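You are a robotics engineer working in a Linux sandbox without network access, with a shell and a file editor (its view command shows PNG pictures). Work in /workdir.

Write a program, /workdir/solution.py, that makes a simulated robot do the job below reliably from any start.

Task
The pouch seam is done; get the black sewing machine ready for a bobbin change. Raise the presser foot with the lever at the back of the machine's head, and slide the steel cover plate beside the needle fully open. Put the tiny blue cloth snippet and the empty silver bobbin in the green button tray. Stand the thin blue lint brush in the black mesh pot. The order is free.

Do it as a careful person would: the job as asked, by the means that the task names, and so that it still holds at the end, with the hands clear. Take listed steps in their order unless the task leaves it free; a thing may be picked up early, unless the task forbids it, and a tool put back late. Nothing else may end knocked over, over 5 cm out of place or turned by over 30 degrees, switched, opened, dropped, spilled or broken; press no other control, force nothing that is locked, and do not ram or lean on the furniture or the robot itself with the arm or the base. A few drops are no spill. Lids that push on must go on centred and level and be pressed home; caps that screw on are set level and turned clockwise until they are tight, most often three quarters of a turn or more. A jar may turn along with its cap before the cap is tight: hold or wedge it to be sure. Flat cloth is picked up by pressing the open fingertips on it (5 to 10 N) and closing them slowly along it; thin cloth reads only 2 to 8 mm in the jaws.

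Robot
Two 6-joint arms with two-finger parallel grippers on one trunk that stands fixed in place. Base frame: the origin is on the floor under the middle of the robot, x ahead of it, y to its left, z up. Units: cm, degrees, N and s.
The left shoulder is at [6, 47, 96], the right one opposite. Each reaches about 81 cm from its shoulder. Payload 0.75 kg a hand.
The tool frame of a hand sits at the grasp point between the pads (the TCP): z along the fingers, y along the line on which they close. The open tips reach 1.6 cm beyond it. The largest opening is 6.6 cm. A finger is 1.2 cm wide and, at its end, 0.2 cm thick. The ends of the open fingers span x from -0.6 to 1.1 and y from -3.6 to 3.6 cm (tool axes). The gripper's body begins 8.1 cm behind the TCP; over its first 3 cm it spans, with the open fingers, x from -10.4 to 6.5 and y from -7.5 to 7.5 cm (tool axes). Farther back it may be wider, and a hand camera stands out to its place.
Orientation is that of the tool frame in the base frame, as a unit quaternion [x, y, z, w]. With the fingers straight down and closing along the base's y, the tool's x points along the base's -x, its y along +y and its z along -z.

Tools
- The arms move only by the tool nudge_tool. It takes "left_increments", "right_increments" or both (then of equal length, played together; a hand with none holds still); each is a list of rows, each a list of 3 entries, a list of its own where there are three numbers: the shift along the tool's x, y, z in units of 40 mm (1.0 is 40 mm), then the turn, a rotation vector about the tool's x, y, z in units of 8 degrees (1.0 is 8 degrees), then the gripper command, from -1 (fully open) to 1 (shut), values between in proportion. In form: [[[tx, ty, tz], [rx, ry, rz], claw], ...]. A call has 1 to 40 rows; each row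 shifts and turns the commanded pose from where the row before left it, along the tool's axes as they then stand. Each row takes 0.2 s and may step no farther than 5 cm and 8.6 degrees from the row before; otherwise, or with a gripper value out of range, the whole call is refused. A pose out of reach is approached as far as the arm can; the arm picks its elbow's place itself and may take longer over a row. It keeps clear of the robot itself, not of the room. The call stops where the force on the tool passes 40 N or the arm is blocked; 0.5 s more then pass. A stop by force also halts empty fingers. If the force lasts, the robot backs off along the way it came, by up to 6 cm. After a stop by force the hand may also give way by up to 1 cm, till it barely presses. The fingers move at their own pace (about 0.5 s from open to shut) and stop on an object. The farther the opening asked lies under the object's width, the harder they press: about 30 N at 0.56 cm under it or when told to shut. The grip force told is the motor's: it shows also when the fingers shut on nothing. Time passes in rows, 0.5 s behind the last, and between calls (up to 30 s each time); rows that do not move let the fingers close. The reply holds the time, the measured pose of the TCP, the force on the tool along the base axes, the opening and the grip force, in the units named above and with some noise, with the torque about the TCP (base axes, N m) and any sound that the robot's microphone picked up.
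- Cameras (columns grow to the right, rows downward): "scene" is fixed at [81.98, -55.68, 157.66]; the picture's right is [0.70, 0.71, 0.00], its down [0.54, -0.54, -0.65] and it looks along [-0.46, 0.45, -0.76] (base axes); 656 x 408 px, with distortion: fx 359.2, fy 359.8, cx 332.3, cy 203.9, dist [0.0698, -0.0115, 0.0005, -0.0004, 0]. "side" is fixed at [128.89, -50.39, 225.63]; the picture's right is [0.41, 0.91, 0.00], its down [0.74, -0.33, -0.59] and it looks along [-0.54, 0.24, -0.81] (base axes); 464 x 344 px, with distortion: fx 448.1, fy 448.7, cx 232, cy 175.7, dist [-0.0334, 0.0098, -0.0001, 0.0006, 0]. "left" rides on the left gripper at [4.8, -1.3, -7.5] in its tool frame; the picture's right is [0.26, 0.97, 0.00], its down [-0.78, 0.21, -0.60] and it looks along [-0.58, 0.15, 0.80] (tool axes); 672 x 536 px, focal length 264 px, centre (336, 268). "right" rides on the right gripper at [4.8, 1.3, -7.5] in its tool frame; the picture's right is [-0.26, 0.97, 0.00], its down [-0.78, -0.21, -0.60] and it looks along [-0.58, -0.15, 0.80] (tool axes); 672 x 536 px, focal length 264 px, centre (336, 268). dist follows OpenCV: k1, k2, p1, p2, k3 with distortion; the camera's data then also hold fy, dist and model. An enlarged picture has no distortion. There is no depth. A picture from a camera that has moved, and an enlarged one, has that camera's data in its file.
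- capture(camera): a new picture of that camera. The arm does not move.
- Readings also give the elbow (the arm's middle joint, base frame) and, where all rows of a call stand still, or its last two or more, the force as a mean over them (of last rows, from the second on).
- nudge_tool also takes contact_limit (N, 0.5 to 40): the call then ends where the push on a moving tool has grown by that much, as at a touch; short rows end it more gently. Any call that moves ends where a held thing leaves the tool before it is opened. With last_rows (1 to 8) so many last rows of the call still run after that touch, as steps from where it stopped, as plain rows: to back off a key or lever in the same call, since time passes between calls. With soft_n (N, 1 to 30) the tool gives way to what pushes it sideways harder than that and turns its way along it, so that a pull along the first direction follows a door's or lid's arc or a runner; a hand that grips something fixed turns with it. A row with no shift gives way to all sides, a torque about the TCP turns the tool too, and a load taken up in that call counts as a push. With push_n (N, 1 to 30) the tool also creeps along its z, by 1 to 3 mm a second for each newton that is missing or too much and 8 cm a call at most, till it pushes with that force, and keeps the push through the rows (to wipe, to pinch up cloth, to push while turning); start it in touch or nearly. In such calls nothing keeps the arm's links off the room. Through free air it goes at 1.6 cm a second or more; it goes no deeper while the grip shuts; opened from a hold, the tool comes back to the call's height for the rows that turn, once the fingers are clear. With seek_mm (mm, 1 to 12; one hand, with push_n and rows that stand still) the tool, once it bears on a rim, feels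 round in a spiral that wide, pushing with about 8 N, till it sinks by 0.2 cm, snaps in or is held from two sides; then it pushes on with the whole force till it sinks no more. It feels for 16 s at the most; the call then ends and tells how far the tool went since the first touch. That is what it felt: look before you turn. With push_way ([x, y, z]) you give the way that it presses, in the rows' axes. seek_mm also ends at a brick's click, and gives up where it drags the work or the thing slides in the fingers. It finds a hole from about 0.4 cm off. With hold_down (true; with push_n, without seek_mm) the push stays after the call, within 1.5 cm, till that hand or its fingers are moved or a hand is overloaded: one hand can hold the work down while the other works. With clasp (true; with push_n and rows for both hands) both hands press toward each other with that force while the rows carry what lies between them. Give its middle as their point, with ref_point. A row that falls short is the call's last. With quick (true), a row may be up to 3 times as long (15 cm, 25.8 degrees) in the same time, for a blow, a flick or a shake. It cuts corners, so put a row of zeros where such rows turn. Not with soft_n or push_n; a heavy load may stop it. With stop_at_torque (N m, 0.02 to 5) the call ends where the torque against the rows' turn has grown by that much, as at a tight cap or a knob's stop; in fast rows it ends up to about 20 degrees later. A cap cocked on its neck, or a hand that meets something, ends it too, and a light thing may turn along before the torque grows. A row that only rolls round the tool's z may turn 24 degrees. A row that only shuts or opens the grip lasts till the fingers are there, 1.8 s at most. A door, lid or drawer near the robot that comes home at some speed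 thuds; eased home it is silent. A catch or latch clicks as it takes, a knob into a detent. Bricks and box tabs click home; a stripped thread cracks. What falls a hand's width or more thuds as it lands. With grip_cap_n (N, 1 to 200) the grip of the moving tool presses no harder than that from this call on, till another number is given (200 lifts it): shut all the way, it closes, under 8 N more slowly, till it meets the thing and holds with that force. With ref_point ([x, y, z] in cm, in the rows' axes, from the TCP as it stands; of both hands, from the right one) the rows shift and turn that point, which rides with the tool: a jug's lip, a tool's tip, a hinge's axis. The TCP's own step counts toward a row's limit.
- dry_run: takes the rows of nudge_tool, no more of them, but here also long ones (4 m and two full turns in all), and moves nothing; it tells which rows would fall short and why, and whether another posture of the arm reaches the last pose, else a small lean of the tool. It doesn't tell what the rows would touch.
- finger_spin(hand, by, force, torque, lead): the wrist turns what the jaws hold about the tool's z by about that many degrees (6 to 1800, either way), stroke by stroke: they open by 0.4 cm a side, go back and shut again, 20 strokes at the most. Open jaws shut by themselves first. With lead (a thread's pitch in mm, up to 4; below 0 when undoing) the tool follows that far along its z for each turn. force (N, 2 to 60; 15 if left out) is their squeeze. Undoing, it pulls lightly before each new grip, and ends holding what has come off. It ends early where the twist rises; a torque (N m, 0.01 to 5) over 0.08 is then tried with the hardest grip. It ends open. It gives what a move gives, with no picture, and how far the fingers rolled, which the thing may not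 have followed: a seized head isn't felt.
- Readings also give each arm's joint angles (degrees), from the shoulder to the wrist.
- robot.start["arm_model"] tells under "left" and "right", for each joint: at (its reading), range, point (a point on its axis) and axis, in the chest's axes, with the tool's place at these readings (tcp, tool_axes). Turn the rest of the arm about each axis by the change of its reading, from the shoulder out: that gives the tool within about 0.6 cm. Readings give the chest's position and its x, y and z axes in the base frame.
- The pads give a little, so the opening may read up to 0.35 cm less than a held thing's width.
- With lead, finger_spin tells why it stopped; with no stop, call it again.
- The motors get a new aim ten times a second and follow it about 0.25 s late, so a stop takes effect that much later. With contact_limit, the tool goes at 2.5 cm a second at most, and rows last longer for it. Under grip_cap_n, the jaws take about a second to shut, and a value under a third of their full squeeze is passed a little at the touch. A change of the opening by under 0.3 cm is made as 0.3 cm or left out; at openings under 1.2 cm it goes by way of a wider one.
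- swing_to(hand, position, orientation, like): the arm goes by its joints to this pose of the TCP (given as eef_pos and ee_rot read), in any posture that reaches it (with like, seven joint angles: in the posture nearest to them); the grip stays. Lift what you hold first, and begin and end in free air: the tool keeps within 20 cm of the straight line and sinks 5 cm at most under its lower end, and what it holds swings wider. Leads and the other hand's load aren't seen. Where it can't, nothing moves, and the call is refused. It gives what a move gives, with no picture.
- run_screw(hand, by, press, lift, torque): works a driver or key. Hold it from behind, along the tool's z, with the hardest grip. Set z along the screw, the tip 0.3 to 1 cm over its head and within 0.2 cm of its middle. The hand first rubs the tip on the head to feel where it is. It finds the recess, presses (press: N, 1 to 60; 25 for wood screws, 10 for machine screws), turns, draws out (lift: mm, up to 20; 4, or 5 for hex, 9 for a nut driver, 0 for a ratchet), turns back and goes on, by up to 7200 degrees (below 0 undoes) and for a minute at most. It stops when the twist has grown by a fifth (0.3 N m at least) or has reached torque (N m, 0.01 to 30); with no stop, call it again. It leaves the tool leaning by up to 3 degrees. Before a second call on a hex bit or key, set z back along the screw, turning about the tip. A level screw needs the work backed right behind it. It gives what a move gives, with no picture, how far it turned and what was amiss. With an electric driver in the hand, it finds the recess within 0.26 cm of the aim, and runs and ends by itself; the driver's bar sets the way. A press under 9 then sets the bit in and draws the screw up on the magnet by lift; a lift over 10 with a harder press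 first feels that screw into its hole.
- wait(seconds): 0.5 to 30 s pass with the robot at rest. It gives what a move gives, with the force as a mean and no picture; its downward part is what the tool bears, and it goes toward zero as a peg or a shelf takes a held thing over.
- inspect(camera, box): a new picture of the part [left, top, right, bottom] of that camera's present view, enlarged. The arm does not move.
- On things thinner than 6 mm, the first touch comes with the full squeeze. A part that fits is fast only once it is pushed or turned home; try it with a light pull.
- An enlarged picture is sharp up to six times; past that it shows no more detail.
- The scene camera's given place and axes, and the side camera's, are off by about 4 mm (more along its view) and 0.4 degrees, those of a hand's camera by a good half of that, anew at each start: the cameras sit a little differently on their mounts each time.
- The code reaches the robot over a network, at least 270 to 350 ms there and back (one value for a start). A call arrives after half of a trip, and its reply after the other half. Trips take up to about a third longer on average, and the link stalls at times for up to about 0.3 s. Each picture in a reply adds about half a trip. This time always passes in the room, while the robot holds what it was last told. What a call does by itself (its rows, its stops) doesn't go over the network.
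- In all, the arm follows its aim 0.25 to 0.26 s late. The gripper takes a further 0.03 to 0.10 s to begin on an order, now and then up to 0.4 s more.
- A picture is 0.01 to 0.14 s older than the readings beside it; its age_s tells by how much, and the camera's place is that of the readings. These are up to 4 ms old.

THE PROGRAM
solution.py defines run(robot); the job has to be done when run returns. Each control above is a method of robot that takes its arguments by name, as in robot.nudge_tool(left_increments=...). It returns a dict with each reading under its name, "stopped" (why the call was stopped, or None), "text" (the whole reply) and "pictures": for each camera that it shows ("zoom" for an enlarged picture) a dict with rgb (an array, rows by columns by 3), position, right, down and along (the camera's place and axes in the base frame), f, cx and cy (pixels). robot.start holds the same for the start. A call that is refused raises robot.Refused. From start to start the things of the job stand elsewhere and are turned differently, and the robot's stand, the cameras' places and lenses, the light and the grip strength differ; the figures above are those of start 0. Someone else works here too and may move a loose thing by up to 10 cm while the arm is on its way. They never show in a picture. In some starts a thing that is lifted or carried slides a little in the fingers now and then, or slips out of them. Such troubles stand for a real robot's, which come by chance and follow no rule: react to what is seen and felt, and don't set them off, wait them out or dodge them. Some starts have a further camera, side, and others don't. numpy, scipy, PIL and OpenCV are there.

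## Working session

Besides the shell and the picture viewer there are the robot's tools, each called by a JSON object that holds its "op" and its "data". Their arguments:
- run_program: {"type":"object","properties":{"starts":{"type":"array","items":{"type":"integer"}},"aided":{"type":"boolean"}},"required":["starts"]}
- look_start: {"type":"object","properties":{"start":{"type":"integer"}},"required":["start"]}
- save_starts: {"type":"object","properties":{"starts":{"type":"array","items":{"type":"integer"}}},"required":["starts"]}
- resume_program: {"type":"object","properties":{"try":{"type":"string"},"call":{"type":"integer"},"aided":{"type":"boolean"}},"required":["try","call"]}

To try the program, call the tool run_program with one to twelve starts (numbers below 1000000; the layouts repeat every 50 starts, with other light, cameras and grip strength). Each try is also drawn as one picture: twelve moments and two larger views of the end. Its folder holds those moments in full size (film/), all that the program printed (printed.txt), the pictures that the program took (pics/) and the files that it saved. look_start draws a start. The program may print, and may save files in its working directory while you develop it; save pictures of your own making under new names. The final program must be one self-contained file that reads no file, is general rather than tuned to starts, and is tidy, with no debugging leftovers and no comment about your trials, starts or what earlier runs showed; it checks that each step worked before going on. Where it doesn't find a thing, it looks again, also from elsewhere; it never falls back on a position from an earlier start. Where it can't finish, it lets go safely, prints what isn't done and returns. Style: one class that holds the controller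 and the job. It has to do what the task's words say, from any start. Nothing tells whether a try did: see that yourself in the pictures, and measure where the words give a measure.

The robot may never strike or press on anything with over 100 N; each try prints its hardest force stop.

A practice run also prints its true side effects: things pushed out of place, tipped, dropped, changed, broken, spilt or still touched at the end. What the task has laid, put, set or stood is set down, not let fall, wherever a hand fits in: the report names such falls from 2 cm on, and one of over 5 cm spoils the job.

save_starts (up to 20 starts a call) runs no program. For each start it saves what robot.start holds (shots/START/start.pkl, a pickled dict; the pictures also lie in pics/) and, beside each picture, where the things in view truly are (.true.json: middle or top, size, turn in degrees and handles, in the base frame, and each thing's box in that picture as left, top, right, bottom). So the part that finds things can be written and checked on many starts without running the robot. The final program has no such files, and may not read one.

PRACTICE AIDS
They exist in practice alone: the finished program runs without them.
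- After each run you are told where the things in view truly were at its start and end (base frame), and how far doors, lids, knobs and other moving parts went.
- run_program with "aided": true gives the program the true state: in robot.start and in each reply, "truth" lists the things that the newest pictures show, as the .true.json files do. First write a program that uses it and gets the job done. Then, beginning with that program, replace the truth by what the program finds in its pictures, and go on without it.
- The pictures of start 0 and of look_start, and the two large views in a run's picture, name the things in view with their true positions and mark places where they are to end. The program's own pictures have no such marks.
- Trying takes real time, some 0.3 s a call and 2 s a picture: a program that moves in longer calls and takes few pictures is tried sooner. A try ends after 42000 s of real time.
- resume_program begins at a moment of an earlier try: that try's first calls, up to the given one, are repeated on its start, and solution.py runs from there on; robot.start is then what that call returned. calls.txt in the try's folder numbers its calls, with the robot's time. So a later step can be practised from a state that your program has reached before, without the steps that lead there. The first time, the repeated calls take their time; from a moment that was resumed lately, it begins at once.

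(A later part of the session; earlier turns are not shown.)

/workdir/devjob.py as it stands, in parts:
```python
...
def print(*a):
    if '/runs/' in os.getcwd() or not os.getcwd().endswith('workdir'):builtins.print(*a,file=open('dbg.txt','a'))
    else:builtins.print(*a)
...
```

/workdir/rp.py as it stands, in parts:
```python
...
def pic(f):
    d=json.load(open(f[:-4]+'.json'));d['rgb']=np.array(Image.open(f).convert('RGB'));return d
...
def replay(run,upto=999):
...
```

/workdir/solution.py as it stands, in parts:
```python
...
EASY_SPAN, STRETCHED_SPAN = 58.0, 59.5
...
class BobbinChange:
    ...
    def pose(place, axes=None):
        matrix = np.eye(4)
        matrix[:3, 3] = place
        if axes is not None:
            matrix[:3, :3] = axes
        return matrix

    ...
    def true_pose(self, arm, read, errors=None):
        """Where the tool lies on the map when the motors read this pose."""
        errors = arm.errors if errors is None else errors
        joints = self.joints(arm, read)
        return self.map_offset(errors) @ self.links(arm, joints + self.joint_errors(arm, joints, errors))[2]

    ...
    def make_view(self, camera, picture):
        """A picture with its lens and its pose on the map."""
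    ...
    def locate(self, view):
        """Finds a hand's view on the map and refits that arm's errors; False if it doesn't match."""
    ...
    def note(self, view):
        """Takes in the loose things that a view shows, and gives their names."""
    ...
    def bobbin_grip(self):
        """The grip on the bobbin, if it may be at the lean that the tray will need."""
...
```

```bash
cd /workdir && sed -n 733,1108p solution.py
```

```text
        return None

    def behind_pot(self, view, place):
        """Whether the brush that stands in the pot may be what a view shows at a place."""
        if not self.pot_filled:
            return False
        ray = np.linspace([*place, TOP], view.pose[:3, 3], 200)
        ray = ray[ray[:, 2] < POT_FLOOR + BRUSH_LENGTH]
        reach = np.maximum(POT_RADIUS, 0.6 * (ray[:, 2] - TOP))
        return bool((np.linalg.norm(ray[:, :2] - self.things["pot"].place, axis=1) < reach).any())

    def flanges(self, view, grid, height, least):
        """Places of discs with a hole in the middle, as big as a bobbin's."""
        field = self.edges(view, grid, height)
        score = np.minimum(self.outline_fit(field, grid, self.circle(BOBBIN_RADIUS)),
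                           self.outline_fit(field, grid, self.circle(0.28)))
        return self.peaks(score, grid, least, 3.4)

    def see_bobbins(self, view, grid):
        """Bobbins on the table, each with the share of its side that shows thread; None if seen from straight above."""
        found = []
        for place, score in self.flanges(view, grid, TOP + BOBBIN_HEIGHT, 0.58):
            if self.inside(place, "tray", TRAY_SIDE / 2) or self.inside(place - [0, 15], "machine", [13, 19]):
                continue
            way = view.pose[:3, 3] - [*place, TOP]
            red, green, blue = self.colours(view, [
                [*(place + 0.8 * self.turn("z", self.heading(way) + aside)[:2, 0]), TOP + height]
                for aside in range(-50, 51, 10) for height in (0.2, 0.35, 0.5, 0.65)]).T
            thread = ((red - green > 0.25) & (blue - green > 0.05)).mean()
            slanted = np.hypot(*way[:2]) > 0.4 * way[2]
            found.append(SimpleNamespace(place=place, yaw=0.0, score=score,
                                         thread=thread if slanted or thread > 0.2 else None))
        return found

    def see_tipped_bobbin(self, view, grid):
        """A bobbin on its side: a small clump of edges, grey in places, with bare wood all round."""
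        edges = np.abs(self.edges(view, grid, TOP + BOBBIN_RADIUS)).astype(np.float32)
        offsets = np.hypot(*np.mgrid[-26:27, -26:27]) * grid.cell
        inner, outer = offsets < 1.2, (offsets > 1.9) & (offsets < 2.6)
        score = cv2.filter2D(edges, -1, inner / inner.sum() - 2 * outer / outer.sum(), borderType=cv2.BORDER_CONSTANT)
        wood = self.footprint(view, grid, self.woodiness(view.rgb), 0.5).astype(np.float32)
        score *= cv2.filter2D(wood, -1, outer / outer.sum(), borderType=cv2.BORDER_CONSTANT) > 0.93
        for place, _ in self.peaks(score, grid, 0.4, 4):
            red, _, blue = np.vstack([self.ring(view, place, radius, TOP + BOBBIN_RADIUS) for radius in (0.2, 0.6)]).T
            taken = any(self.inside(place, name, 2.5) for name in ("pot", "wound bobbin", "snippet"))
            at_machine = self.inside(place - [0, 15], "machine", [15, 25])
            if (np.abs(red - blue) < 0.3).mean() > 0.2 and not (taken or at_machine):
                return SimpleNamespace(place=place, yaw=0.0)
        return None

    def in_tray(self, name):
        """Whether the newest view of the tray shows the bobbin, or blue cloth that an earlier one lacks."""
        if name in self.things or name not in self.tray_before:
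            return False
        tray, before = self.things["tray"], self.tray_before[name]
        grid, old_grid = (self.make_grid(seen.place - 7, seen.place + 7, 0.1) for seen in (tray, before))
        if name == "bobbin":
            places = [place for height in (0.6, 1.2)
                      for place, _ in self.flanges(tray.view, grid, BUTTON_TOP + height, 0.55)]
        else:
            blue, old = (self.footprint(view, cells, self.blueness(view.rgb), BUTTON_TOP - TOP)[:140, :140]
                         for view, cells in ((tray.view, grid), (before.view, old_grid)))
            new = blue > cv2.dilate(old, np.ones((7, 7)))
            places = [patch.place for patch in self.patches(new, grid) if patch.area > 0.2]
        return any(self.inside(place, "tray", TRAY_SIDE / 2 - 0.4) for place in places)

    def has_gained(self, tray, before):
        """Whether a view of the tray shows a thing of the bobbin's size, however it lies, that an earlier one lacks."""
        grids = [self.make_grid(seen.place - 7, seen.place + 7, 0.1) for seen in (tray, before)]
        flats = (self.flatten(seen.view, seen.view.rgb, grid, BUTTON_TOP) for seen, grid in zip((tray, before), grids))
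        new, old = (cv2.GaussianBlur(np.log(flat[:140, :140] + np.float32(10)), (0, 0), 1) for flat in flats)
        new -= np.median(new - old, axis=(0, 1))
        slack = np.ones((5, 5))
        changed = np.maximum(new - cv2.dilate(old, slack), cv2.erode(old, slack) - new).max(axis=2) > 0.25
        return any(patch.area > 1 and self.inside(patch.place, "tray", TRAY_SIDE / 2 - 0.4)
                   for patch in self.patches(changed, grids[0]))

    def in_pot(self, views):
        """Whether the views agree on a blue handle that rises from the pot's floor to its rim."""
        square = itertools.product(np.arange(-3.6, 3.7, 0.4), repeat=2)
        disc = np.array([cell for cell in square if math.hypot(*cell) < 3.7])
        rise = np.linspace(0.1, 0.95, 10)[:, None, None, None]
        places = self.things["pot"].place + (1 - rise) * disc[:, None] + rise * disc[None]
        lines = np.concatenate([places, np.broadcast_to(POT_FLOOR + rise * 8.5, places[..., :1].shape)], axis=-1)
        shares = []
        for view in views:
            slack = int(view.lens[0, 0] / np.linalg.norm(view.pose[:3, 3] - lines[5, 0, 0])) | 1
            blue = cv2.dilate(self.blueness(view.rgb).astype(np.uint8), np.ones((slack, slack)))
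            pixels = self.project(view, lines).reshape(len(rise) * len(disc), -1, 2).astype(np.float32)
            shares.append(cv2.remap(blue, pixels, None, cv2.INTER_NEAREST).reshape(len(rise), -1).mean(axis=0))
        return np.min(shares, axis=0).max() >= 0.6

    def note(self, view):
        """Takes in the loose things that a view shows, and gives their names."""
        if view is None:
            return set()
        front = self.things["machine"].place[1] + 9
        grid, seen = self.make_grid(WORK_AREA[0], [WORK_AREA[1, 0], front], 0.1), set()

        def record(name, thing):
            if thing is None:
                return
            thing.view, known = view, self.things.get(name)
            distant = view.read is not None and np.linalg.norm(view.pose[:3, 3] - [*thing.place, TOP]) > 38
            clear = name != "tray" or (thing.score > CLEAR_FIT and not distant)
            same = known is not None and np.linalg.norm(thing.place - known.place) < 1.2
            if known is None or (clear and (view.read is not None or not same)):
                self.things[name] = thing
            if known is None or clear or same:
                seen.add(name)

        record("tray", self.see_tray(view, grid))
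        record("pot", self.see_pot(view, grid))
        if self.held is not None:
            return seen
        record("brush", self.see_brush(view, grid))
        record("snippet", self.see_snippet(view, grid))
        bobbins = self.see_bobbins(view, grid)
        for bobbin in bobbins:
            if (bobbin.thread or 0) > 0.2:
                record("wound bobbin", bobbin)
                if self.inside(bobbin.place, "bobbin", 1.3):
                    del self.things["bobbin"]
        empty = [bobbin for bobbin in bobbins
                 if (bobbin.thread or 0) <= 0.2 and not self.inside(bobbin.place, "wound bobbin", 1.3)]
        if not empty and "bobbin" in self.tray_before:
            record("bobbin", self.see_tipped_bobbin(view, grid))
        record("bobbin", min(empty, default=None, key=lambda bobbin: (
            not self.inside(bobbin.place, "bobbin", 1.3), bobbin.thread is None)))
        return seen

    # ------------------------------------------------------------ planning

    def hand_points(self, arm, opening):
        """Points that fill the hand's shape, in its tool frame."""
        half, cube = opening / 2, arm.mount[1, 3]
        parts = [((-8.1, -3.4, 3.4, -7.8, 7.8), (-12, -3.4, 3.4, -7.8, 7.8)),
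                 ((-12, -3.6, 3.6, -3.6, 3.6), (-23, -3.6, 3.6, -3.6, 3.6)),
                 ((-8, -10.6, -5, -2.6, 2.6), (-14.5, -10.6, -5, -2.6, 2.6)),
                 ((-7.1, 4.2, 6, cube - 1, cube + 1), (-9, 4.2, 6.6, cube - 1, cube + 1))]
        for side in (1, -1):
            cuts = [(z, low, high, side * half, side * (half + thick))
                    for z, low, high, thick in ((1.6, -0.45, 0.9, 0.25), (-4, -2.5, 2.9, 2.6), (-8, -3, 3, 4))]
            parts += zip(cuts, cuts[1:])
        points = []
        for front, back in parts:
            for z, x0, x1, y0, y1 in np.linspace(front, back, 8 if front[0] > 0 else 4):
                spacing = 1.0 if z > -8.5 else 2.4
                points += itertools.product(np.linspace(x0, x1, 2 + int((x1 - x0) / spacing)),
                                            np.linspace(y0, y1, 2 + int(abs(y1 - y0) / spacing)), [z])
        return np.array(points)

    def solids(self, but=()):
        """What stands about, as upright shapes: frame, half sides, rounding, top, and whether hollow."""
        solids = [(np.eye(4), (20, 62), 0, 83.5, False), (self.pose([0, -82, 0]), (200, 20), 0, 300, False)]
        for name, thing in self.things.items():
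            if name not in but:
                shapes = SHAPES["filled pot" if name == "pot" and self.pot_filled else name]
                solids += [(self.frame(thing) @ self.pose([*middle, 0]), *shape) for middle, *shape in shapes]
        return solids

    def clearance(self, pose, points, solids):
        """The least distance of a hand's points from the solids and, but for the fingertips, from the table."""
        places = self.carry(pose, points)
        least = places[points[:, 2] < -2, 2].min(initial=np.inf) - TOP
        for frame, half, rounding, top, hollow in solids:
            beyond = np.abs((places[:, :2] - frame[:2, 3]) @ frame[:2, :2]) - half
            aside = np.hypot(*np.maximum(beyond, 0).T) + np.minimum(beyond.max(axis=1), 0) - rounding
            if hollow:
                aside = np.abs(aside + 0.15) - 0.15
            above = places[:, 2] - top
            gaps = np.hypot(np.maximum(aside, 0), np.maximum(above, 0)) + np.minimum(np.maximum(aside, above), 0)
            least = min(least, gaps.min())
        return least

    def strain(self, arm, *poses):
        """How awkward these poses are for the arm; endless if one can't be held well."""
        worst = 0.0
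        for pose in poses:
            span = np.linalg.norm(pose[:3, 3] - arm.palm * pose[:3, 2] - arm.shoulder)
            if not 21 < span < self.longest_span:
                return math.inf
            joints = self.motor_joints(arm, pose)
            room = np.minimum(joints - arm.limits[:, 0], arm.limits[:, 1] - joints).min()
            if min(room - 5, joints[4] - 16, 140 - abs(joints[3])) < 0:
                return math.inf
            worst = max(worst, max(0, span - 53) ** 2 / 16 + max(0, 1 - room / 20) + max(0, 2 - joints[4] / 15)
                        + (joints[3] / 140) ** 2 / 2 + (joints[5] / 175) ** 2 / 4)
        return worst

    @staticmethod
    def option(cost, pose, *further, **details):
        """A way to do something: its cost, its tool pose, and the further poses that it takes."""
        return SimpleNamespace(cost=cost, pose=pose, poses=[pose, *further], **details)

    def best(self, arm, options, points, solids, least, ample=2.0):
        """The cheapest option that the arm holds well with room to spare; None if there is none."""
        for option in options:
            option.cost += self.strain(arm, *option.poses, self.shifted(option.pose, [0, 0, 3]))
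        choice, lowest = None, math.inf
        for option in sorted(options, key=lambda option: option.cost):
            if option.cost >= lowest:
                break
            option.room = min(self.clearance(pose, points, solids) for pose in option.poses)
            option.cost += 2.5 * max(0, ample - option.room) ** 2
            if option.room >= least and option.cost < lowest:
                choice, lowest = option, option.cost
        return choice

    def crossing(self, arm, start, goal):
        """Poses from one to another, evenly in the joints and in height."""
        first, last = self.motor_joints(arm, start), self.motor_joints(arm, goal)
        count = 1 + int(max(np.abs(last - first).max() / 6, np.linalg.norm(goal[:3, 3] - start[:3, 3]) / 2))
        path = []
        for share in np.linspace(0, 1, count + 1):
            pose = self.true_pose(arm, self.links(arm, first + share * (last - first))[2])
            pose[2, 3] = start[2, 3] + share * (goal[2, 3] - start[2, 3])
            path.append(pose)
        return path[:-1] + [goal]

    def route(self, arm, start, goal, points, solids):
        """The lowest way up, across and down that keeps well clear of everything."""
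        def raised(pose):
            lifts = [self.shifted(pose, [0, 0, lift]) for lift in (0, 1.5, 3, 5, 8, 12, 17, 24)]
            return [lifted for lifted in lifts if self.clearance(lifted, points, solids) > 2]

        def within(pose):
            return np.linalg.norm(pose[:3, 3] - arm.palm * pose[:3, 2] - arm.shoulder) < self.longest_span + 1

        ends = [(first, last) for first in filter(within, raised(start)) for last in filter(within, raised(goal))]
        ends.sort(key=lambda pair: pair[0][2, 3] + pair[1][2, 3] + abs(pair[0][2, 3] - pair[1][2, 3]) / 4)
        for first, last in ends:
            path = self.crossing(arm, first, last)
            if all(within(pose) and self.clearance(pose, points, solids) > 1.8 for pose in path):
                return path
        return None

    def outline(self, arm, opening):
        """Points of a hand and of what it holds."""
        points = self.hand_points(arm, opening)
        return points if self.held is None or arm is self.left else np.r_[points, self.held.points]

    def travel(self, arm, goal):
        """Brings the hand to a pose by a way that keeps clear of everything; False if it didn't get there."""
        points, start = self.outline(arm, max(arm.opening, self.width(arm))), self.where(arm)
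        solids = [solid for solid in self.solids() + [(np.eye(4), (200, 200), 0, TOP, False)]
                  if self.clearance(self.shifted(start, [0, 0, 40]), points, [solid]) > 2]
        paths = [self.route(arm, start, goal, points, solids)]
        if paths[0] is None:
            way = self.stance(*WAYPOINT[arm.name])
            paths = [self.route(arm, *leg, points, solids) for leg in ((start, way), (way, goal))]
        if any(path is None for path in paths):
            return False
        for path in paths:
            if not (self.settle(arm, path[0], within=0.5, step=2.0, tries=3)
                    and self.glide(arm, *path[1:], step=3.5 if self.held is None else 2.0)):
                return False
        arrived = self.settle(arm, goal, within=0.5, step=1.5, tries=3)
        arm.excess[:] = 0
        return arrived

    def stance(self, place, *angles):
        return self.pose(place, self.pointing(*angles))

    def bearing(self, arm, place):
        return self.heading(np.subtract(place[:2], arm.shoulder[:2]))

    # ------------------------------------------------------ looking around

    def park(self, arm):
        """Takes a hand out of the way, and out of the scene camera's view."""
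        stances = [self.stance(*WAYPOINT[arm.name]), self.stance(*PARKED[arm.name])]
        for _ in range(3):
            if self.distance(arm, stances[1]) < 4:
                break
            if "machine" not in self.things or self.travel(arm, stances[0]):
                self.swing(arm, *stances)
            else:
                self.settle(arm, self.where(arm) @ self.pose([0, 0, -4]), within=0.8)

    def take_turn(self, arm):
        """Leaves the room over the table to one arm."""
        self.park(self.left if arm is self.right else self.right)

    def look_closely(self, camera, point, radius):
        """An enlarged view of the room round a point."""
        plain = self.plain_view(camera)
        size = np.array(plain.rgb.shape[1::-1])
        across = 2 * radius * plain.lens[0, 0] / np.linalg.norm(point - plain.pose[:3, 3])
        tile = size * np.clip(across / size[1], 1 / 6, 1)
        corner = np.clip(self.project(plain, point) - tile / 2, 0, size - tile)
        return self.shoot(camera, [*corner, *(corner + tile)])

    def hand_view(self, arm):
        view = self.shoot(arm.name)
        self.locate(view)
        return view

    def survey(self, shift):
        """Maps the table, and finds the true places of the hands, the machine and the loose things."""
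        views = [self.overview()]
        self.map_detail, self.map_valid = self.grain(views[0], self.grid)
        for arm in (self.left, self.right):
            self.swing(arm, self.stance(*WAYPOINT[arm.name]))
            for stance in OUTLOOKS[arm.name]:
                self.swing(arm, self.shifted(self.stance(*stance), shift))
                views.append(self.hand_view(arm))
            self.park(arm)
        for view in views[1:]:
            view.pose = self.camera_pose(self.arms[view.camera], view.read)
        machine = self.see_machine(views)
        if machine is None or min(len(arm.fixes) for arm in self.arms.values()) < 3:
            return False
        self.things["machine"] = machine
        self.note(views[0])
        return True

    def outlook(self, arm, target, heading):
        """The best pose from which a hand sees a point from close by, looking about this way."""
        options = [self.option((swerve / 50) ** 2 + abs(lean - 15) / 30 + (far - 15) / 6,
                               self.stance(target, heading + swerve, lean) @ self.pose([-1, 0, -far]), arm=arm)
                   for swerve in range(-75, 76, 25) for lean in (15, 25, 35, 45) for far in (15, 21)]
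        sight = np.linspace(arm.mount[:3, 3], [1, 0, 9], 12)
        return self.best(arm, options, np.r_[self.outline(arm, FULL_OPENING), sight], self.solids(), 2.0)

    def view_from(self, arm, pose):
        """A hand's view from a pose; None if it can't get there."""
        self.take_turn(arm)
        if self.held is None:
            arm.opening = FULL_OPENING
        return self.hand_view(arm) if self.travel(arm, pose) else None

    def look_at(self, name, aside=0):
        """A close view of a thing's last place; None if there is none to be had."""
        target = np.array([*self.things[name].place, TOP + (7 if name == "pot" else 1)])
        choice = self.outlook(self.right, target, self.bearing(self.right, target) + aside)
        return choice and self.view_from(self.right, choice.pose)

    def overview(self):
        """The scene camera's view of the table, with both hands out of its way."""
        self.park(self.left)
        self.park(self.right)
        return self.mosaic("scene")

    def search(self, name):
        """Looks over the whole table until a thing turns up."""
        return name in self.note(self.overview()) or any(
            name in self.note(self.view_from(self.right, self.stance(*stance))) for stance in SWEEP)

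    def find(self, name):
        """A thing as it lies now, from close by or else from two searches; None if it is nowhere to be seen."""
        for aside in (0, 50, -50, 0, 50):
            known = self.things.get(name)
            close = known is not None and name in self.note(self.look_at(name, aside))
            if aside > 0 and not close:
                continue
            if not (close or self.search(name)):
                return None
            if known is not None and (close or aside < 0) and np.linalg.norm(self.things[name].place - known.place) < 4:
                return self.things[name]
        return None

    def has_moved(self, name):
        """Whether a thing has left its place or another has come near; None if the cameras don't show it."""
        before = {known: thing.place for known, thing in self.things.items()}
        seen = self.note(self.look_closely("scene", np.array([*before[name], TOP + 3]), 18))
        seen |= self.note(self.shoot("right"))
        if name not in self.things or np.linalg.norm(self.things[name].place - before[name]) > 1.2:
            return True
        for known, thing in self.things.items():
            shift = np.linalg.norm(thing.place - before.get(known, thing.place))
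            if shift > 2.5 and self.inside(thing.place, name, 18):
                return True
        return False if name in seen else None

    # --------------------------------------------------------- the machine
```

```bash
cd /workdir; ls; ls src; cat devsol.py | head -120; cat rp.py
```

```text
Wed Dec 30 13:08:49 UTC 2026: solution.py = final.py (v1), start unaided on 20..
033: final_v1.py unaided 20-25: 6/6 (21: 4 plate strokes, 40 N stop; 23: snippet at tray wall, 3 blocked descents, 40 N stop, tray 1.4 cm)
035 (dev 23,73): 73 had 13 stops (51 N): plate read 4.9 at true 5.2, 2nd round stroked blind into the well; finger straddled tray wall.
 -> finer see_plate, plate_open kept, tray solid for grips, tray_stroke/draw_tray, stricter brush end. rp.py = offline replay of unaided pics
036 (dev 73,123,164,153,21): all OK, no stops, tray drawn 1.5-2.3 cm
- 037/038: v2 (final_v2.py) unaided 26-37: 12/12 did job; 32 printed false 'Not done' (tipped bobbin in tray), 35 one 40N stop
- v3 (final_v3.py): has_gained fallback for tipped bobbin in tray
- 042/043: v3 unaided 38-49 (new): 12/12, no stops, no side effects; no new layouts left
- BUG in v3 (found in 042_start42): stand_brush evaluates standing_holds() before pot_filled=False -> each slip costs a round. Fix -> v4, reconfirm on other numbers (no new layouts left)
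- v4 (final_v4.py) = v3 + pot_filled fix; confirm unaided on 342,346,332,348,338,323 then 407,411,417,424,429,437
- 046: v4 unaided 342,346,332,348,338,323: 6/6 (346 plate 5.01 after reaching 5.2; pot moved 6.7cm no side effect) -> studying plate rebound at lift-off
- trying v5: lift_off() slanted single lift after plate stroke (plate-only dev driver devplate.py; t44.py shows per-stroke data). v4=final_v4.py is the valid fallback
__pycache__
anom.sh
build.sh
camerr.py
dev.py
devjob.py
devplate.py
devsol.py
ed.py
final.py
final.sh
final_v1.py
final_v2.py
final_v3.py
final_v4.py
final_v5.py
job.py
mont.py
pics
probe.py
rect.py
reg.py
rp.py
runs
sheet.py
shots
show.py
solution.py
src
src_032
start0
summ.py
t1.py
t10.py
t11.py
t12.py
t13.py
t14.py
t15.py
t16.py
t17.py
t18.py
t19.py
t2.py
t20.py
t21.py
t22.py
t23.py
t24.py
t25.py
t26.py
t27.py
t28.py
t29.py
t3.py
t30.py
t31.py
t32.py
t33.py
t34.py
t35.py
t36.py
t37.py
t38.py
t39.py
t4.py
t40.py
t41.py
t42.py
t43.py
t44.py
t5.py
t6.py
t7.py
t8.py
t9.py
td.py
tf.py
tl.py
tp.py
v
0_head.py
a_core.py
b_view.py
c_find.py
d_plan.py
e_look.py
f_job.py
import sys
sys.path.insert(0,'/workdir')
from devjob import *
def run(robot):
    j=Dev(robot)
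    try:
        j.work()
    finally:
        j.save()
"""offline replay of the pictures of an unaided run"""
import sys,glob,json,pickle,re,os
from PIL import Image
from job import *
np.set_printoptions(precision=2,suppress=True,linewidth=200)
def pic(f):
    d=json.load(open(f[:-4]+'.json'));d['rgb']=np.array(Image.open(f).convert('RGB'));return d
class R(BobbinChange):
    def debug(s,*a):pass
    def say(s,*a):pass
def replay(run,upto=999):
    st=int(run.split('start')[1])
    start=pickle.load(open(f'shots/{st}/start.pkl','rb'))
    fs=[f for f in sorted(glob.glob(f'runs/{run}/pics/*.png')) if not os.path.basename(f).startswith('000')]
    zs=iter([f for f in fs if 'zoom' in f])
    rob=SimpleNamespace(start=start,inspect=lambda **k:{'pictures':{'zoom':pic(next(zs))}})
    j=R(rob);m=j.mosaic('scene');j.map_detail,j.map_valid=j.grain(m,j.grid)
    hs=[f for f in fs if 'zoom' not in f];views=[m]
    for f in hs[:14]:
        v=j.make_view(f[:-4].split('_')[-1],pic(f));j.locate(v);views.append(v)
    for v in views[1:]:v.pose=j.camera_pose(j.arms[v.camera],v.read)
    j.things['machine']=j.see_machine(views);j.note(m);j.m=m
    return j,hs[14:]
```

```bash
cd /workdir
cat devjob.py; cat final.sh; cat ed.py; cat t35.py; cat tl.py | head -40; ls shots | tr '\n' ' '
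```

```text
import sys,pickle,time,copy
from job import *
import builtins,os
def print(*a):
    if '/runs/' in os.getcwd() or not os.getcwd().endswith('workdir'):builtins.print(*a,file=open('dbg.txt','a'))
    else:builtins.print(*a)
np.set_printoptions(precision=2,suppress=True,linewidth=200)
class Tap:
    def __init__(s,robot,j):s._r=robot;s._j=j
    def __getattr__(s,n):
        f=getattr(s._r,n)
        if n not in('capture','inspect'):return f
        def g(**k):
            r=f(**k);s._j.truth=r.get('truth');return r
        return g
class Dev(BobbinChange):
    def __init__(s,robot):
        s.log=[];s.moves=[];s.tag='';s.truth=None;super().__init__(Tap(robot,s))
    def shoot(s,camera,box=None):
        v=super().shoot(camera,box);v.tag=s.tag;v.truth=s.truth;v.held=s.held and s.held.name;v.reading={k:x for k,x in s.reading.items() if k not in('pictures','text','truth')}
        if s.tag!='tile':s.log.append(v)
        return v
    def mosaic(s,*a,**k):
        t=s.tag;s.tag='tile';v=super().mosaic(*a,**k);s.tag=t;v.tag='mosaic';v.truth=s.truth;v.held=None;v.reading={k:x for k,x in s.reading.items() if k not in('pictures','text','truth')};s.log.append(v);return v
    def align_finely(s,*a):
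        c,sh=super().align_finely(*a);s.share=sh;return c,sh
    def locate(s,v):
        t=time.time();arm=s.arms[v.camera];a=s.true_pose(arm,v.read);ok=super().locate(v);b=s.true_pose(arm,v.read)
        if not ok or (len(arm.fixes)>5 and np.linalg.norm(b[:3,3]-a[:3,3])>.25):print('  locate',v.camera,len(arm.fixes),ok,round(s.share,2),'moved',b[:3,3]-a[:3,3],round(np.degrees(Rotation.from_matrix(a[:3,:3].T@b[:3,:3]).magnitude()),2))
        return ok
    def send(s,arm,rows,**k):
        slim=lambda:{k:x for k,x in s.reading.items() if k not in('pictures','text','truth','arm_model')}
        r0=slim();ok=super().send(arm,rows,**k);s.moves.append((arm.name,rows,k,r0,slim(),s.tag))
        if not ok:print('  STOP',s.reading['stopped'][:150])
        return ok
    def say(s,arm,t=''):
        l=s.reading;h=arm.name;print(t,'t',l['clock'],'p',s.where(arm)[:3,3],'F',l[h+'_force'],'w',l[h+'_gripper_width'],l[h+'_finger_force'],'q',np.delete(np.round(l[h+'_joint angles']),2),l.get('sound',''))
    def debug(s,*a):
        print(*[np.round(x,2) if isinstance(x,(float,np.floating)) else x for x in a])
    def zoom_at(s,camera,P,z):
        v=s.plain_view(camera);u=s.project(v,np.array(P,float));size=np.array(v.rgb.shape[1::-1]);t=size/z
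        c=np.clip(u-t/2,0,size-t);return s.shoot(camera,[*c,*(c+t)])
    def save(s):
        st=dict(s.robot.start)
        d={k:v for k,v in s.__dict__.items() if k not in('robot','map_detail','map_valid')}
        pickle.dump(dict(d,start=st),open('log.pkl','wb'))
def load(run):
    d=pickle.load(open(f'/workdir/runs/{run}/log.pkl','rb'));j=Dev(SimpleNamespace(start=d['start']));j.__dict__.update(d);return j
class Resumed:
    def __init__(s,robot,start):s._r=robot;s.start=start
    def __getattr__(s,n):return getattr(s._r,n)
def resume(run,robot):
    j=load(run);j.robot=Tap(Resumed(robot,j.robot.start),j);j.reading=robot.start
    m=next(v for v in j.log if v.tag=='mosaic');j.map_detail,j.map_valid=j.grain(m,j.grid)
    j.log=[];j.moves=[];j.tray_spots=[];j.pot_filled=False;j.things={'machine':j.things['machine']};j.note(m)
    return j
def true(j,name):
    return [(t['centre'],t.get('lies_open')) for t in j.truth or [] if t['name']==name]
cd /workdir; sh build.sh
grep -vE '^\s*self\.(debug|say)\(' job.py | cat -s > /tmp/f.py
python - <<'P'
import re
s=open('/tmp/f.py').read().replace('\n\nclass BobbinChange','\n\n\nclass BobbinChange')
s=s.rstrip('\n')+'\n\n\ndef run(robot):\n    BobbinChange(robot).work()\n'
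open('/workdir/final.py','w').write(s)
compile(s,'final.py','exec')
names=re.findall(r'def (\w+)',s)+re.findall(r'\b([A-Z][A-Z_]{2,})\b',s)
print('unused',sorted({n for n in names if len(re.findall(r'\b'+n+r'\b',s))<2}-{'__init__','run'}))
print('long',[(i+1,len(l)) for i,l in enumerate(s.split('\n')) if len(l)>126],len(s.split('\n')))
P
def edit(p,*pairs):
    p='/workdir/src/'+p;s=open(p).read()
    for a,b in pairs:
        if isinstance(a,tuple):
            i=s.index(a[0]);a=s[i:s.index(a[1],i)] if a[1] else s[i:]
        assert s.count(a)==1,(p,a,s.count(a))
        s=s.replace(a,b)
    open(p,'w').write(s)
"""Monte Carlo of plans on plausible layouts: t35 n"""
from tp import *
from multiprocessing import Pool
print=builtins.print
L=[layout(s).things for s in range(20)]
def pts(j,n,t):
    if n=='brush':return j.brush_points(j.frame(t))[:,:2],.7
    if n=='tray':return j.carry(j.frame(t),[[x,y,0] for x in np.linspace(-4.5,4.5,7) for y in np.linspace(-4.5,4.5,7)])[:,:2],.5
    return t.place[None],{'pot':4,'snippet':-1.2}.get(n,1)
def sample(seed):
    r=np.random.default_rng(seed);j=layout(int(r.integers(20)));T=j.things;m=T['machine'].place
    T['wound bobbin']=SimpleNamespace(place=m+[r.uniform(-13,-6),r.uniform(-50,-40)],yaw=0)
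    while True:
        for n in('tray','pot','bobbin','brush'):
            k=L[r.integers(20)];T[n]=SimpleNamespace(place=k[n].place+(m-k['machine'].place)*.5+r.normal(size=2)*2,yaw=r.uniform(-180,180) if n!='pot' else 0)
        N=[n for n in T if n!='machine'];P={n:pts(j,n,T[n]) for n in N}
        if all(np.linalg.norm(P[a][0][:,None]-P[b][0][None],axis=2).min()-P[a][1]-P[b][1]>3.6 for a,b in itertools.combinations(N,2)) and \
           all((np.abs(P[n][0]-m-LEAF_MIDDLE)<LEAF_HALF+[4*(n=='tray'),2*(n=='tray')]-P[n][1]+1).all() for n in('tray','pot','bobbin','brush')):break
    T['tray'].view=j.plain_view('scene');return j
def one(seed):
    j=sample(seed);T=j.things;o={'seed':seed}
    def two(f):
        for k,sp in enumerate((EASY_SPAN,STRETCHED_SPAN)):
            j.longest_span=sp;g=f()
            if g is not None:return g,k
        return None,2
    def put(n,f):
        g,k=two(f);o[n]=(k,g and round(float(getattr(g,'room',9)),2));return g
    put('plate',lambda:j.plate_stroke(0));put('plate2',lambda:j.plate_stroke(3.3))
    for n in('tray','snippet','bobbin','pot','brush'):
        t=np.array([*T[n].place,TOP+(7 if n=='pot' else 1)]);put('look '+n,lambda:j.outlook(j.right,t,j.bearing(j.right,t)))
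    put('snippet',j.snippet_grip);put('sspot',lambda:j.tray_spot('snippet'));del T['snippet']
    g=put('bobbin',j.bobbin_grip)
    if g:put('bspot',lambda:j.tray_spot('bobbin',g.pose[2,:3]));del T['bobbin']
    def br():
        h=j.standing_holds();return j.standing_grip(T['brush'],h) or j.turning_grip(h)
    g=put('brush',br);o['turn']=g is not None and g.layout is not None
    return o
def report():
    R=[eval(l) for l in open('v/mc.txt')];print(len(R))
    for k in R[0]:
        if k in('seed','turn'):continue
        X=[(r['seed'],*r[k]) for r in R if k in r]
        print(k,'none',[s for s,a,b in X if a==2],'stretched',[s for s,a,b in X if a==1],'tight',[(s,b) for s,a,b in X if a<2 and b<.3])
    print('turn',sum(r['turn'] for r in R))
if __name__=='__main__':
    if len(sys.argv)<2:report()
    else:
        for s in range(int(sys.argv[1]),int(sys.argv[2])):print(one(s),file=open('v/mc.txt','a'))
"""truth timeline: tl.py run name"""
from td import *
j=load(sys.argv[1]);last=None
for i,v in enumerate(j.log):
    for t in getattr(v,'truth',0) or []:
        if sys.argv[2] in t['name'] and t['name'] in('cloth snippet','empty bobbin','lint brush','pen pot','button tray'):
            k=(t['centre'],t.get('lies_open'),t.get('tilt'))
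            if k!=last:print(i,v.camera,v.reading['clock'],*k,v.held,'w',v.reading['right_gripper_width'])
            last=k
0 1 10 100 101 102 103 104 105 106 107 108 109 11 111 112 113 114 115 116 117 119 12 13 14 15 150 151 152 153 154 155 156 157 158 159 16 160 161 162 163 164 165 166 167 168 169 17 18 19 2 20 200 201 202 203 204 205 206 207 208 209 21 210 211 212 213 214 215 216 217 218 219 22 23 24 25 250 251 252 253 254 255 256 257 258 259 260 261 262 263 264 265 266 267 268 269 3 300 32 38 4 44 48 5 56 6 7 8 9 
```

{"op": "save_starts", "data": {"starts": [432,423,417]}}

```text
shots/432: start.pkl, pics/000_scene.true.json, pics/000_right.true.json, pics/000_left.true.json, pics/000_side.true.json
shots/423: start.pkl, pics/000_scene.true.json, pics/000_right.true.json, pics/000_left.true.json, pics/000_side.true.json
shots/417: start.pkl, pics/000_scene.true.json, pics/000_right.true.json, pics/000_left.true.json, pics/000_side.true.json
```

```bash
cd /workdir && cat > t45.py <<'E'
from rp import *
j,hs=replay('049_start432')
for f in hs:
    n=int(os.path.basename(f)[:3])
    if not 190<=n<=238 or 'left' in f:continue
    v=j.make_view('right',pic(f));ok=j.locate(v) if n in(190,192,194,213,215,235,238) else None
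    if n>=194:j.tray_before['bobbin']=j.things['tray']
    j.things.pop('snippet',None);seen=j.note(v);j.things.pop('snippet',None)
    p=j.true_pose(j.right,v.read)
    print(n,ok,seen,{k:j.things[k].place for k in('bobbin','pot','tray')},'\n   tcp',p[:3,3],'x',p[:3,0],'y',p[:3,1],'z',p[:3,2],'span',round(np.linalg.norm(p[:3,3]-j.right.palm*p[:3,2]-j.right.shoulder),1))
    if n in(194,215,238):
        for sp in(EASY_SPAN,STRETCHED_SPAN):
            j.longest_span=sp;g=j.bobbin_grip()
            print('   grip',sp,g and (round(g.cost,2),round(g.room,2),g.pose[:3,3],g.pose[:3,1],g.pose[:3,2],round(np.linalg.norm(g.pose[:3,3]-j.right.palm*g.pose[:3,2]-j.right.shoulder),1)))
        j.longest_span=EASY_SPAN
print(j.right.shoulder,j.right.palm,j.right.upper,j.right.fore,j.right.limits,j.left.shoulder)
pickle.dump({k:v for k,v in j.__dict__.items() if k not in('robot',)},open('v/j432.pkl','wb'))
E
python t45.py
cat > probe.py <<'E'
def run(robot):
    def show(t,r):print(t,r['right_eef_pos'],r['right_force'],r['right_gripper_width'],r['right_finger_force'],r.get('stopped'),r.get('sound'),[(x['name'],x['centre']) for x in r.get('truth',[]) if 'empty' in x['name']])
    show('start',robot.start)
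    def look(t):
        r=robot.capture(camera='right');show(t,r)
        robot.inspect(camera='right',box=[236,120,436,280])
    look('before')
    show('shut',robot.nudge_tool(right_increments=[[[0,0,0],[0,0,0],1]]))
    look('held')
    import numpy as np
    from scipy.spatial.transform import Rotation
    R=Rotation.from_quat(robot.start['right_ee_rot']).as_matrix()
    for i in range(3):
        show('lift',robot.nudge_tool(right_increments=[[(R.T@[0,0,.6]/4).tolist(),[0,0,0],1]]*2))
        look('up')
E
cp probe.py solution.py
```

```text
190 True {'tray', 'bobbin'} {'bobbin': array([ 59.4, -10.4]), 'pot': array([ 54.7, -19.6]), 'tray': array([45.19,  1.42])} 
   tcp [41.57 -2.74 91.06] x [-0.57 -0.7  -0.43] y [-0.78  0.63  0.  ] z [ 0.27  0.34 -0.9 ] span 50.0
192 True {'tray', 'bobbin'} {'bobbin': array([ 59.4, -10.4]), 'pot': array([ 54.7, -19.6]), 'tray': array([45.19,  1.41])} 
   tcp [41.62 -3.07 90.7 ] x [-0.58 -0.7  -0.41] y [-0.77  0.63 -0.  ] z [ 0.27  0.32 -0.91] span 50.0
194 True {'tray', 'bobbin'} {'bobbin': array([ 59.6, -10.4]), 'pot': array([ 54.7, -19.6]), 'tray': array([45.19,  1.41])} 
   tcp [ 54.94 -13.31  90.68] x [-0.75 -0.51 -0.41] y [-0.57  0.82  0.01] z [ 0.34  0.24 -0.91] span 52.7
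   grip 58.0 (np.float64(7.04), np.float64(1.0), array([ 58.99, -10.37,  78.06]), array([0.66, 0.66, 0.37]), array([ 0.62, -0.19, -0.76]), np.float64(57.3))
   grip 59.5 (np.float64(7.04), np.float64(1.0), array([ 58.99, -10.37,  78.06]), array([0.66, 0.66, 0.37]), array([ 0.62, -0.19, -0.76]), np.float64(57.3))
197 None {'bobbin', 'pot'} {'bobbin': array([ 59.6, -10.3]), 'pot': array([ 55.1, -20.2]), 'tray': array([45.19,  1.41])} 
   tcp [ 58.85 -10.42  89.88] x [-0.43  0.73 -0.53] y [0.66 0.65 0.37] z [ 0.62 -0.19 -0.76] span 57.9
202 None {'bobbin'} {'bobbin': array([ 59.5, -10.2]), 'pot': array([ 55.1, -20.2]), 'tray': array([45.19,  1.41])} 
   tcp [ 58.94 -10.37  81.78] x [-0.43  0.73 -0.54] y [0.65 0.66 0.37] z [ 0.62 -0.19 -0.76] span 57.3
213 True {'tray', 'bobbin'} {'bobbin': array([ 62.1, -11.2]), 'pot': array([ 55.1, -20.2]), 'tray': array([45.19,  1.42])} 
   tcp [41.56 -2.93 90.78] x [-0.57 -0.71 -0.42] y [-0.78  0.63  0.01] z [ 0.26  0.33 -0.91] span 50.0
215 True {'bobbin'} {'bobbin': array([ 62.2, -11.2]), 'pot': array([ 55.1, -20.2]), 'tray': array([45.19,  1.42])} 
   tcp [ 57.16 -14.23  90.58] x [-0.77 -0.49 -0.41] y [-0.54  0.84  0.  ] z [ 0.35  0.22 -0.91] span 54.0
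   grip 58.0 (np.float64(9.99), np.float64(0.2), array([ 61.71, -11.08,  78.06]), array([-0.66,  0.66, -0.37]), array([ 0.54,  0.06, -0.84]), np.float64(56.8))
   grip 59.5 (np.float64(8.53), np.float64(0.72), array([ 61.78, -11.  ,  78.05]), array([-0.66,  0.66, -0.37]), array([ 0.49, -0.01, -0.87]), np.float64(58.5))
218 None {'bobbin'} {'bobbin': array([ 62.3, -11.2]), 'pot': array([ 55.1, -20.2]), 'tray': array([45.19,  1.42])} 
   tcp [ 61.98 -10.94  89.81] x [-0.53 -0.75 -0.39] y [-0.65  0.66 -0.38] z [ 0.54  0.06 -0.84] span 58.1
222 None {'bobbin'} {'bobbin': array([ 62.2, -11.2]), 'pot': array([ 55.1, -20.2]), 'tray': array([45.19,  1.42])} 
   tcp [ 61.61 -11.13  81.8 ] x [-0.53 -0.76 -0.39] y [-0.66  0.65 -0.37] z [ 0.53  0.06 -0.84] span 56.8
235 True {'tray', 'bobbin'} {'bobbin': array([ 64.4, -11.3]), 'pot': array([ 55.1, -20.2]), 'tray': array([45.27,  1.36])} 
   tcp [41.61 -2.73 90.68] x [-0.57 -0.71 -0.42] y [-0.78  0.63  0.  ] z [ 0.26  0.33 -0.91] span 50.1
238 True {'bobbin'} {'bobbin': array([ 64.4, -11.3]), 'pot': array([ 55.1, -20.2]), 'tray': array([45.27,  1.36])} 
   tcp [ 56.79 -12.14  89.9 ] x [-0.8  -0.09 -0.59] y [-0.11  0.99  0.  ] z [ 0.58  0.06 -0.81] span 52.6
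   grip 58.0 None
   grip 59.5 (np.float64(7.76), np.float64(0.46), array([ 63.97, -11.28,  77.93]), array([-0.49,  0.85, -0.21]), array([ 0.52,  0.09, -0.85]), np.float64(58.4))
[  5.98 -46.99  96.  ] 19.982081973608256 30.586153730078586 30.00520954767688 [[-175.  175.]
 [-104.   70.]
 [   2.  178.]
 [-175.  175.]
 [-105.  126.]
 [-175.  175.]] [ 5.98 47.01 96.  ]
```

{"op": "resume_program", "data": {"try": "049_start432", "call": 170, "aided": true}}

```text
start 432: the program crashed; ended at 382 s after 1 calls; force stops 0; side effects: none; picture: runs/051_start432/film.png
truly, at the start (base frame, cm): presser foot lever middle [34.9, 20.3, 83.9], turned to -0.0 degrees (shut 0.0, open 80.0); slide plate middle [40.0, 15.6, 75.9], slid to 0.0 (shut 0.0, open 5.2); cloth snippet middle [37.2, -2.9, 76.0], its own corners [[37.8, -3.7, 75.8], [37.5, -1.6, 75.8], [36.7, -1.5, 76.0], [36.8, -4.0, 76.2]], 100% lying open; button tray middle [44.2, 1.0, 77.1], turned 74.0 degrees; empty bobbin middle [59.7, -11.5, 76.4], turned -68.0 degrees; lint brush middle [37.9, -19.6, 76.2], turned 42.0 degrees; pen pot middle [55.0, -20.9, 80.7], turned 20.0 degrees; foot pressure screw middle [38.2, 20.4, 95.6], turned to 0.0 degrees (shut -180.0, open 180.0); thread take-up lever middle [40.0, 18.7, 92.0], slid to -0.0 (shut -3.5, open 1.2); needle bar middle [39.6, 20.1, 86.5], slid to 0.77 (shut -0.3, open 2.9); thread tension dial middle [38.1, 17.8, 86.1], turned to 0.0 degrees (shut -120.0, open 120.0); navy thread spool middle [40.0, 41.8, 96.8], turned 90.0 degrees; presser foot middle [38.4, 20.0, 81.6], slid to -0.0 (shut 0.0, open 1.0); bobbin winder lever middle [36.9, 46.2, 95.4], turned to 0.0 degrees (shut 0.0, open 50.0); winder spindle middle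 [41.2, 45.8, 95.0], turned to 0.0 degrees (shut 0.0, open 360.0); button middle [40.8, -1.0, 76.4], turned -69.0 degrees
truly, at the end (base frame, cm): presser foot lever middle [33.0, 20.3, 88.2], turned to 80.0 degrees (shut 0.0, open 80.0); slide plate middle [40.0, 10.4, 75.9], slid to 5.2 (shut 0.0, open 5.2); cloth snippet middle [45.5, 0.8, 76.8], its own corners [[45.8, 1.2, 76.8], [45.4, 1.3, 76.4], [44.7, 0.8, 76.3], [45.9, 0.1, 76.6]], 70% lying open; button tray middle [45.5, 0.6, 77.1], turned 78.0 degrees; empty bobbin middle [62.4, -12.4, 76.4], turned -73.0 degrees; lint brush middle [37.9, -19.6, 76.2], turned 42.0 degrees; pen pot middle [55.0, -20.9, 80.7], turned 20.0 degrees; button middle [47.7, -3.1, 76.4], turned 73.0 degrees; button middle [48.1, -0.7, 76.4], turned 110.0 degrees; button middle [45.3, -2.6, 76.4], turned -176.0 degrees; table leaf middle [42.9, -15.1, 74.9], turned to -0.0 degrees (shut 0.0, open 119.0); button middle [48.8, 2.1, 76.4], turned 147.0 degrees; button middle [45.8, -0.2, 76.4], turned -139.0 degrees; button middle [46.2, 2.1, 76.4], turned -102.0 degrees; button middle [42.3, -1.6, 76.4], turned -65.0 degrees; button middle [43.4, 0.6, 76.4], turned -28.0 degrees
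truly, parts that move: presser foot lever turns from 0 (shut) to 80 (open) degrees: -0 at the start, -0 to 80 on the way, 80 at the end; slide plate slides from 0 (shut) to 52 (open) mm: 0 at the start, 0 to 52 on the way, 52 at the end; foot pressure screw turns from -180 (shut) to 180 (open) degrees: 0 at the start, 0 to 0 on the way, 0 at the end; thread take-up lever slides from -35 (shut) to 12 (open) mm: -0 at the start, -0 to -0 on the way, -0 at the end; needle bar slides from -3 (shut) to 29 (open) mm: 7.7 at the start, 7.7 to 7.7 on the way, 7.7 at the end; thread tension dial turns from -120 (shut) to 120 (open) degrees: 0 at the start, 0 to 0 on the way, 0 at the end; presser foot slides from 0 (shut) to 10 (open) mm: -0 at the start, -0 to 8.3 on the way, 8.3 at the end; bobbin winder lever turns from 0 (shut) to 50 (open) degrees: 0 at the start, 0 to 0 on the way, 0 at the end
start [59.32, -12.17, 78.03] [-14.9, -13.5, 5.9] 0.0 25.5 None None [('empty bobbin', [62.4, -12.4, 76.4])]
Traceback (most recent call last):
  File "solution.py", line 7, in run
    look('before')
    ~~~~^^^^^^^^^^
  File "solution.py", line 5, in look
    r=robot.capture(camera='right');show(t,r)
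                                    ~~~~^^^^^
  File "solution.py", line 2, in show
    def show(t,r):print(t,r['right_eef_pos'],r['right_force'],r['right_gripper_width'],r['right_finger_force'],r.get('stopped'),r.get('sound'),[(x['name'],x['centre']) for x in r.get('truth',[]) if 'empty' in x['name']])
                          ~^^^^^^^^^^^^^^^^^
KeyError: 'right_eef_pos'
```

```bash
cd /workdir && cp final_v5.py solution.py; ls runs | tail -2
```

```text
049_start471
051_start432
```

```bash
cd /workdir && cat > probe.py <<'E'
def run(robot):
    def show(t,r):print(t,r.get('right_eef_pos'),r.get('right_force'),r.get('right_gripper_width'),r.get('right_finger_force'),r.get('stopped'),[(x['name'],x['centre'],x.get('tilt')) for x in r.get('truth',[]) if 'empty' in x['name']])
    show('start',robot.start)
    def look(t):
        r=robot.inspect(camera='right',box=[236,130,436,290]);show(t,r)
    look('before')
    for o in (2.8,2.3,1.9,1.5,0):
        show(o,robot.nudge_tool(right_increments=[[[0,0,0],[0,0,0],1-2*o/6.6]]))
        look('')
E
cp probe.py solution.py
```

```text
(no output)
```

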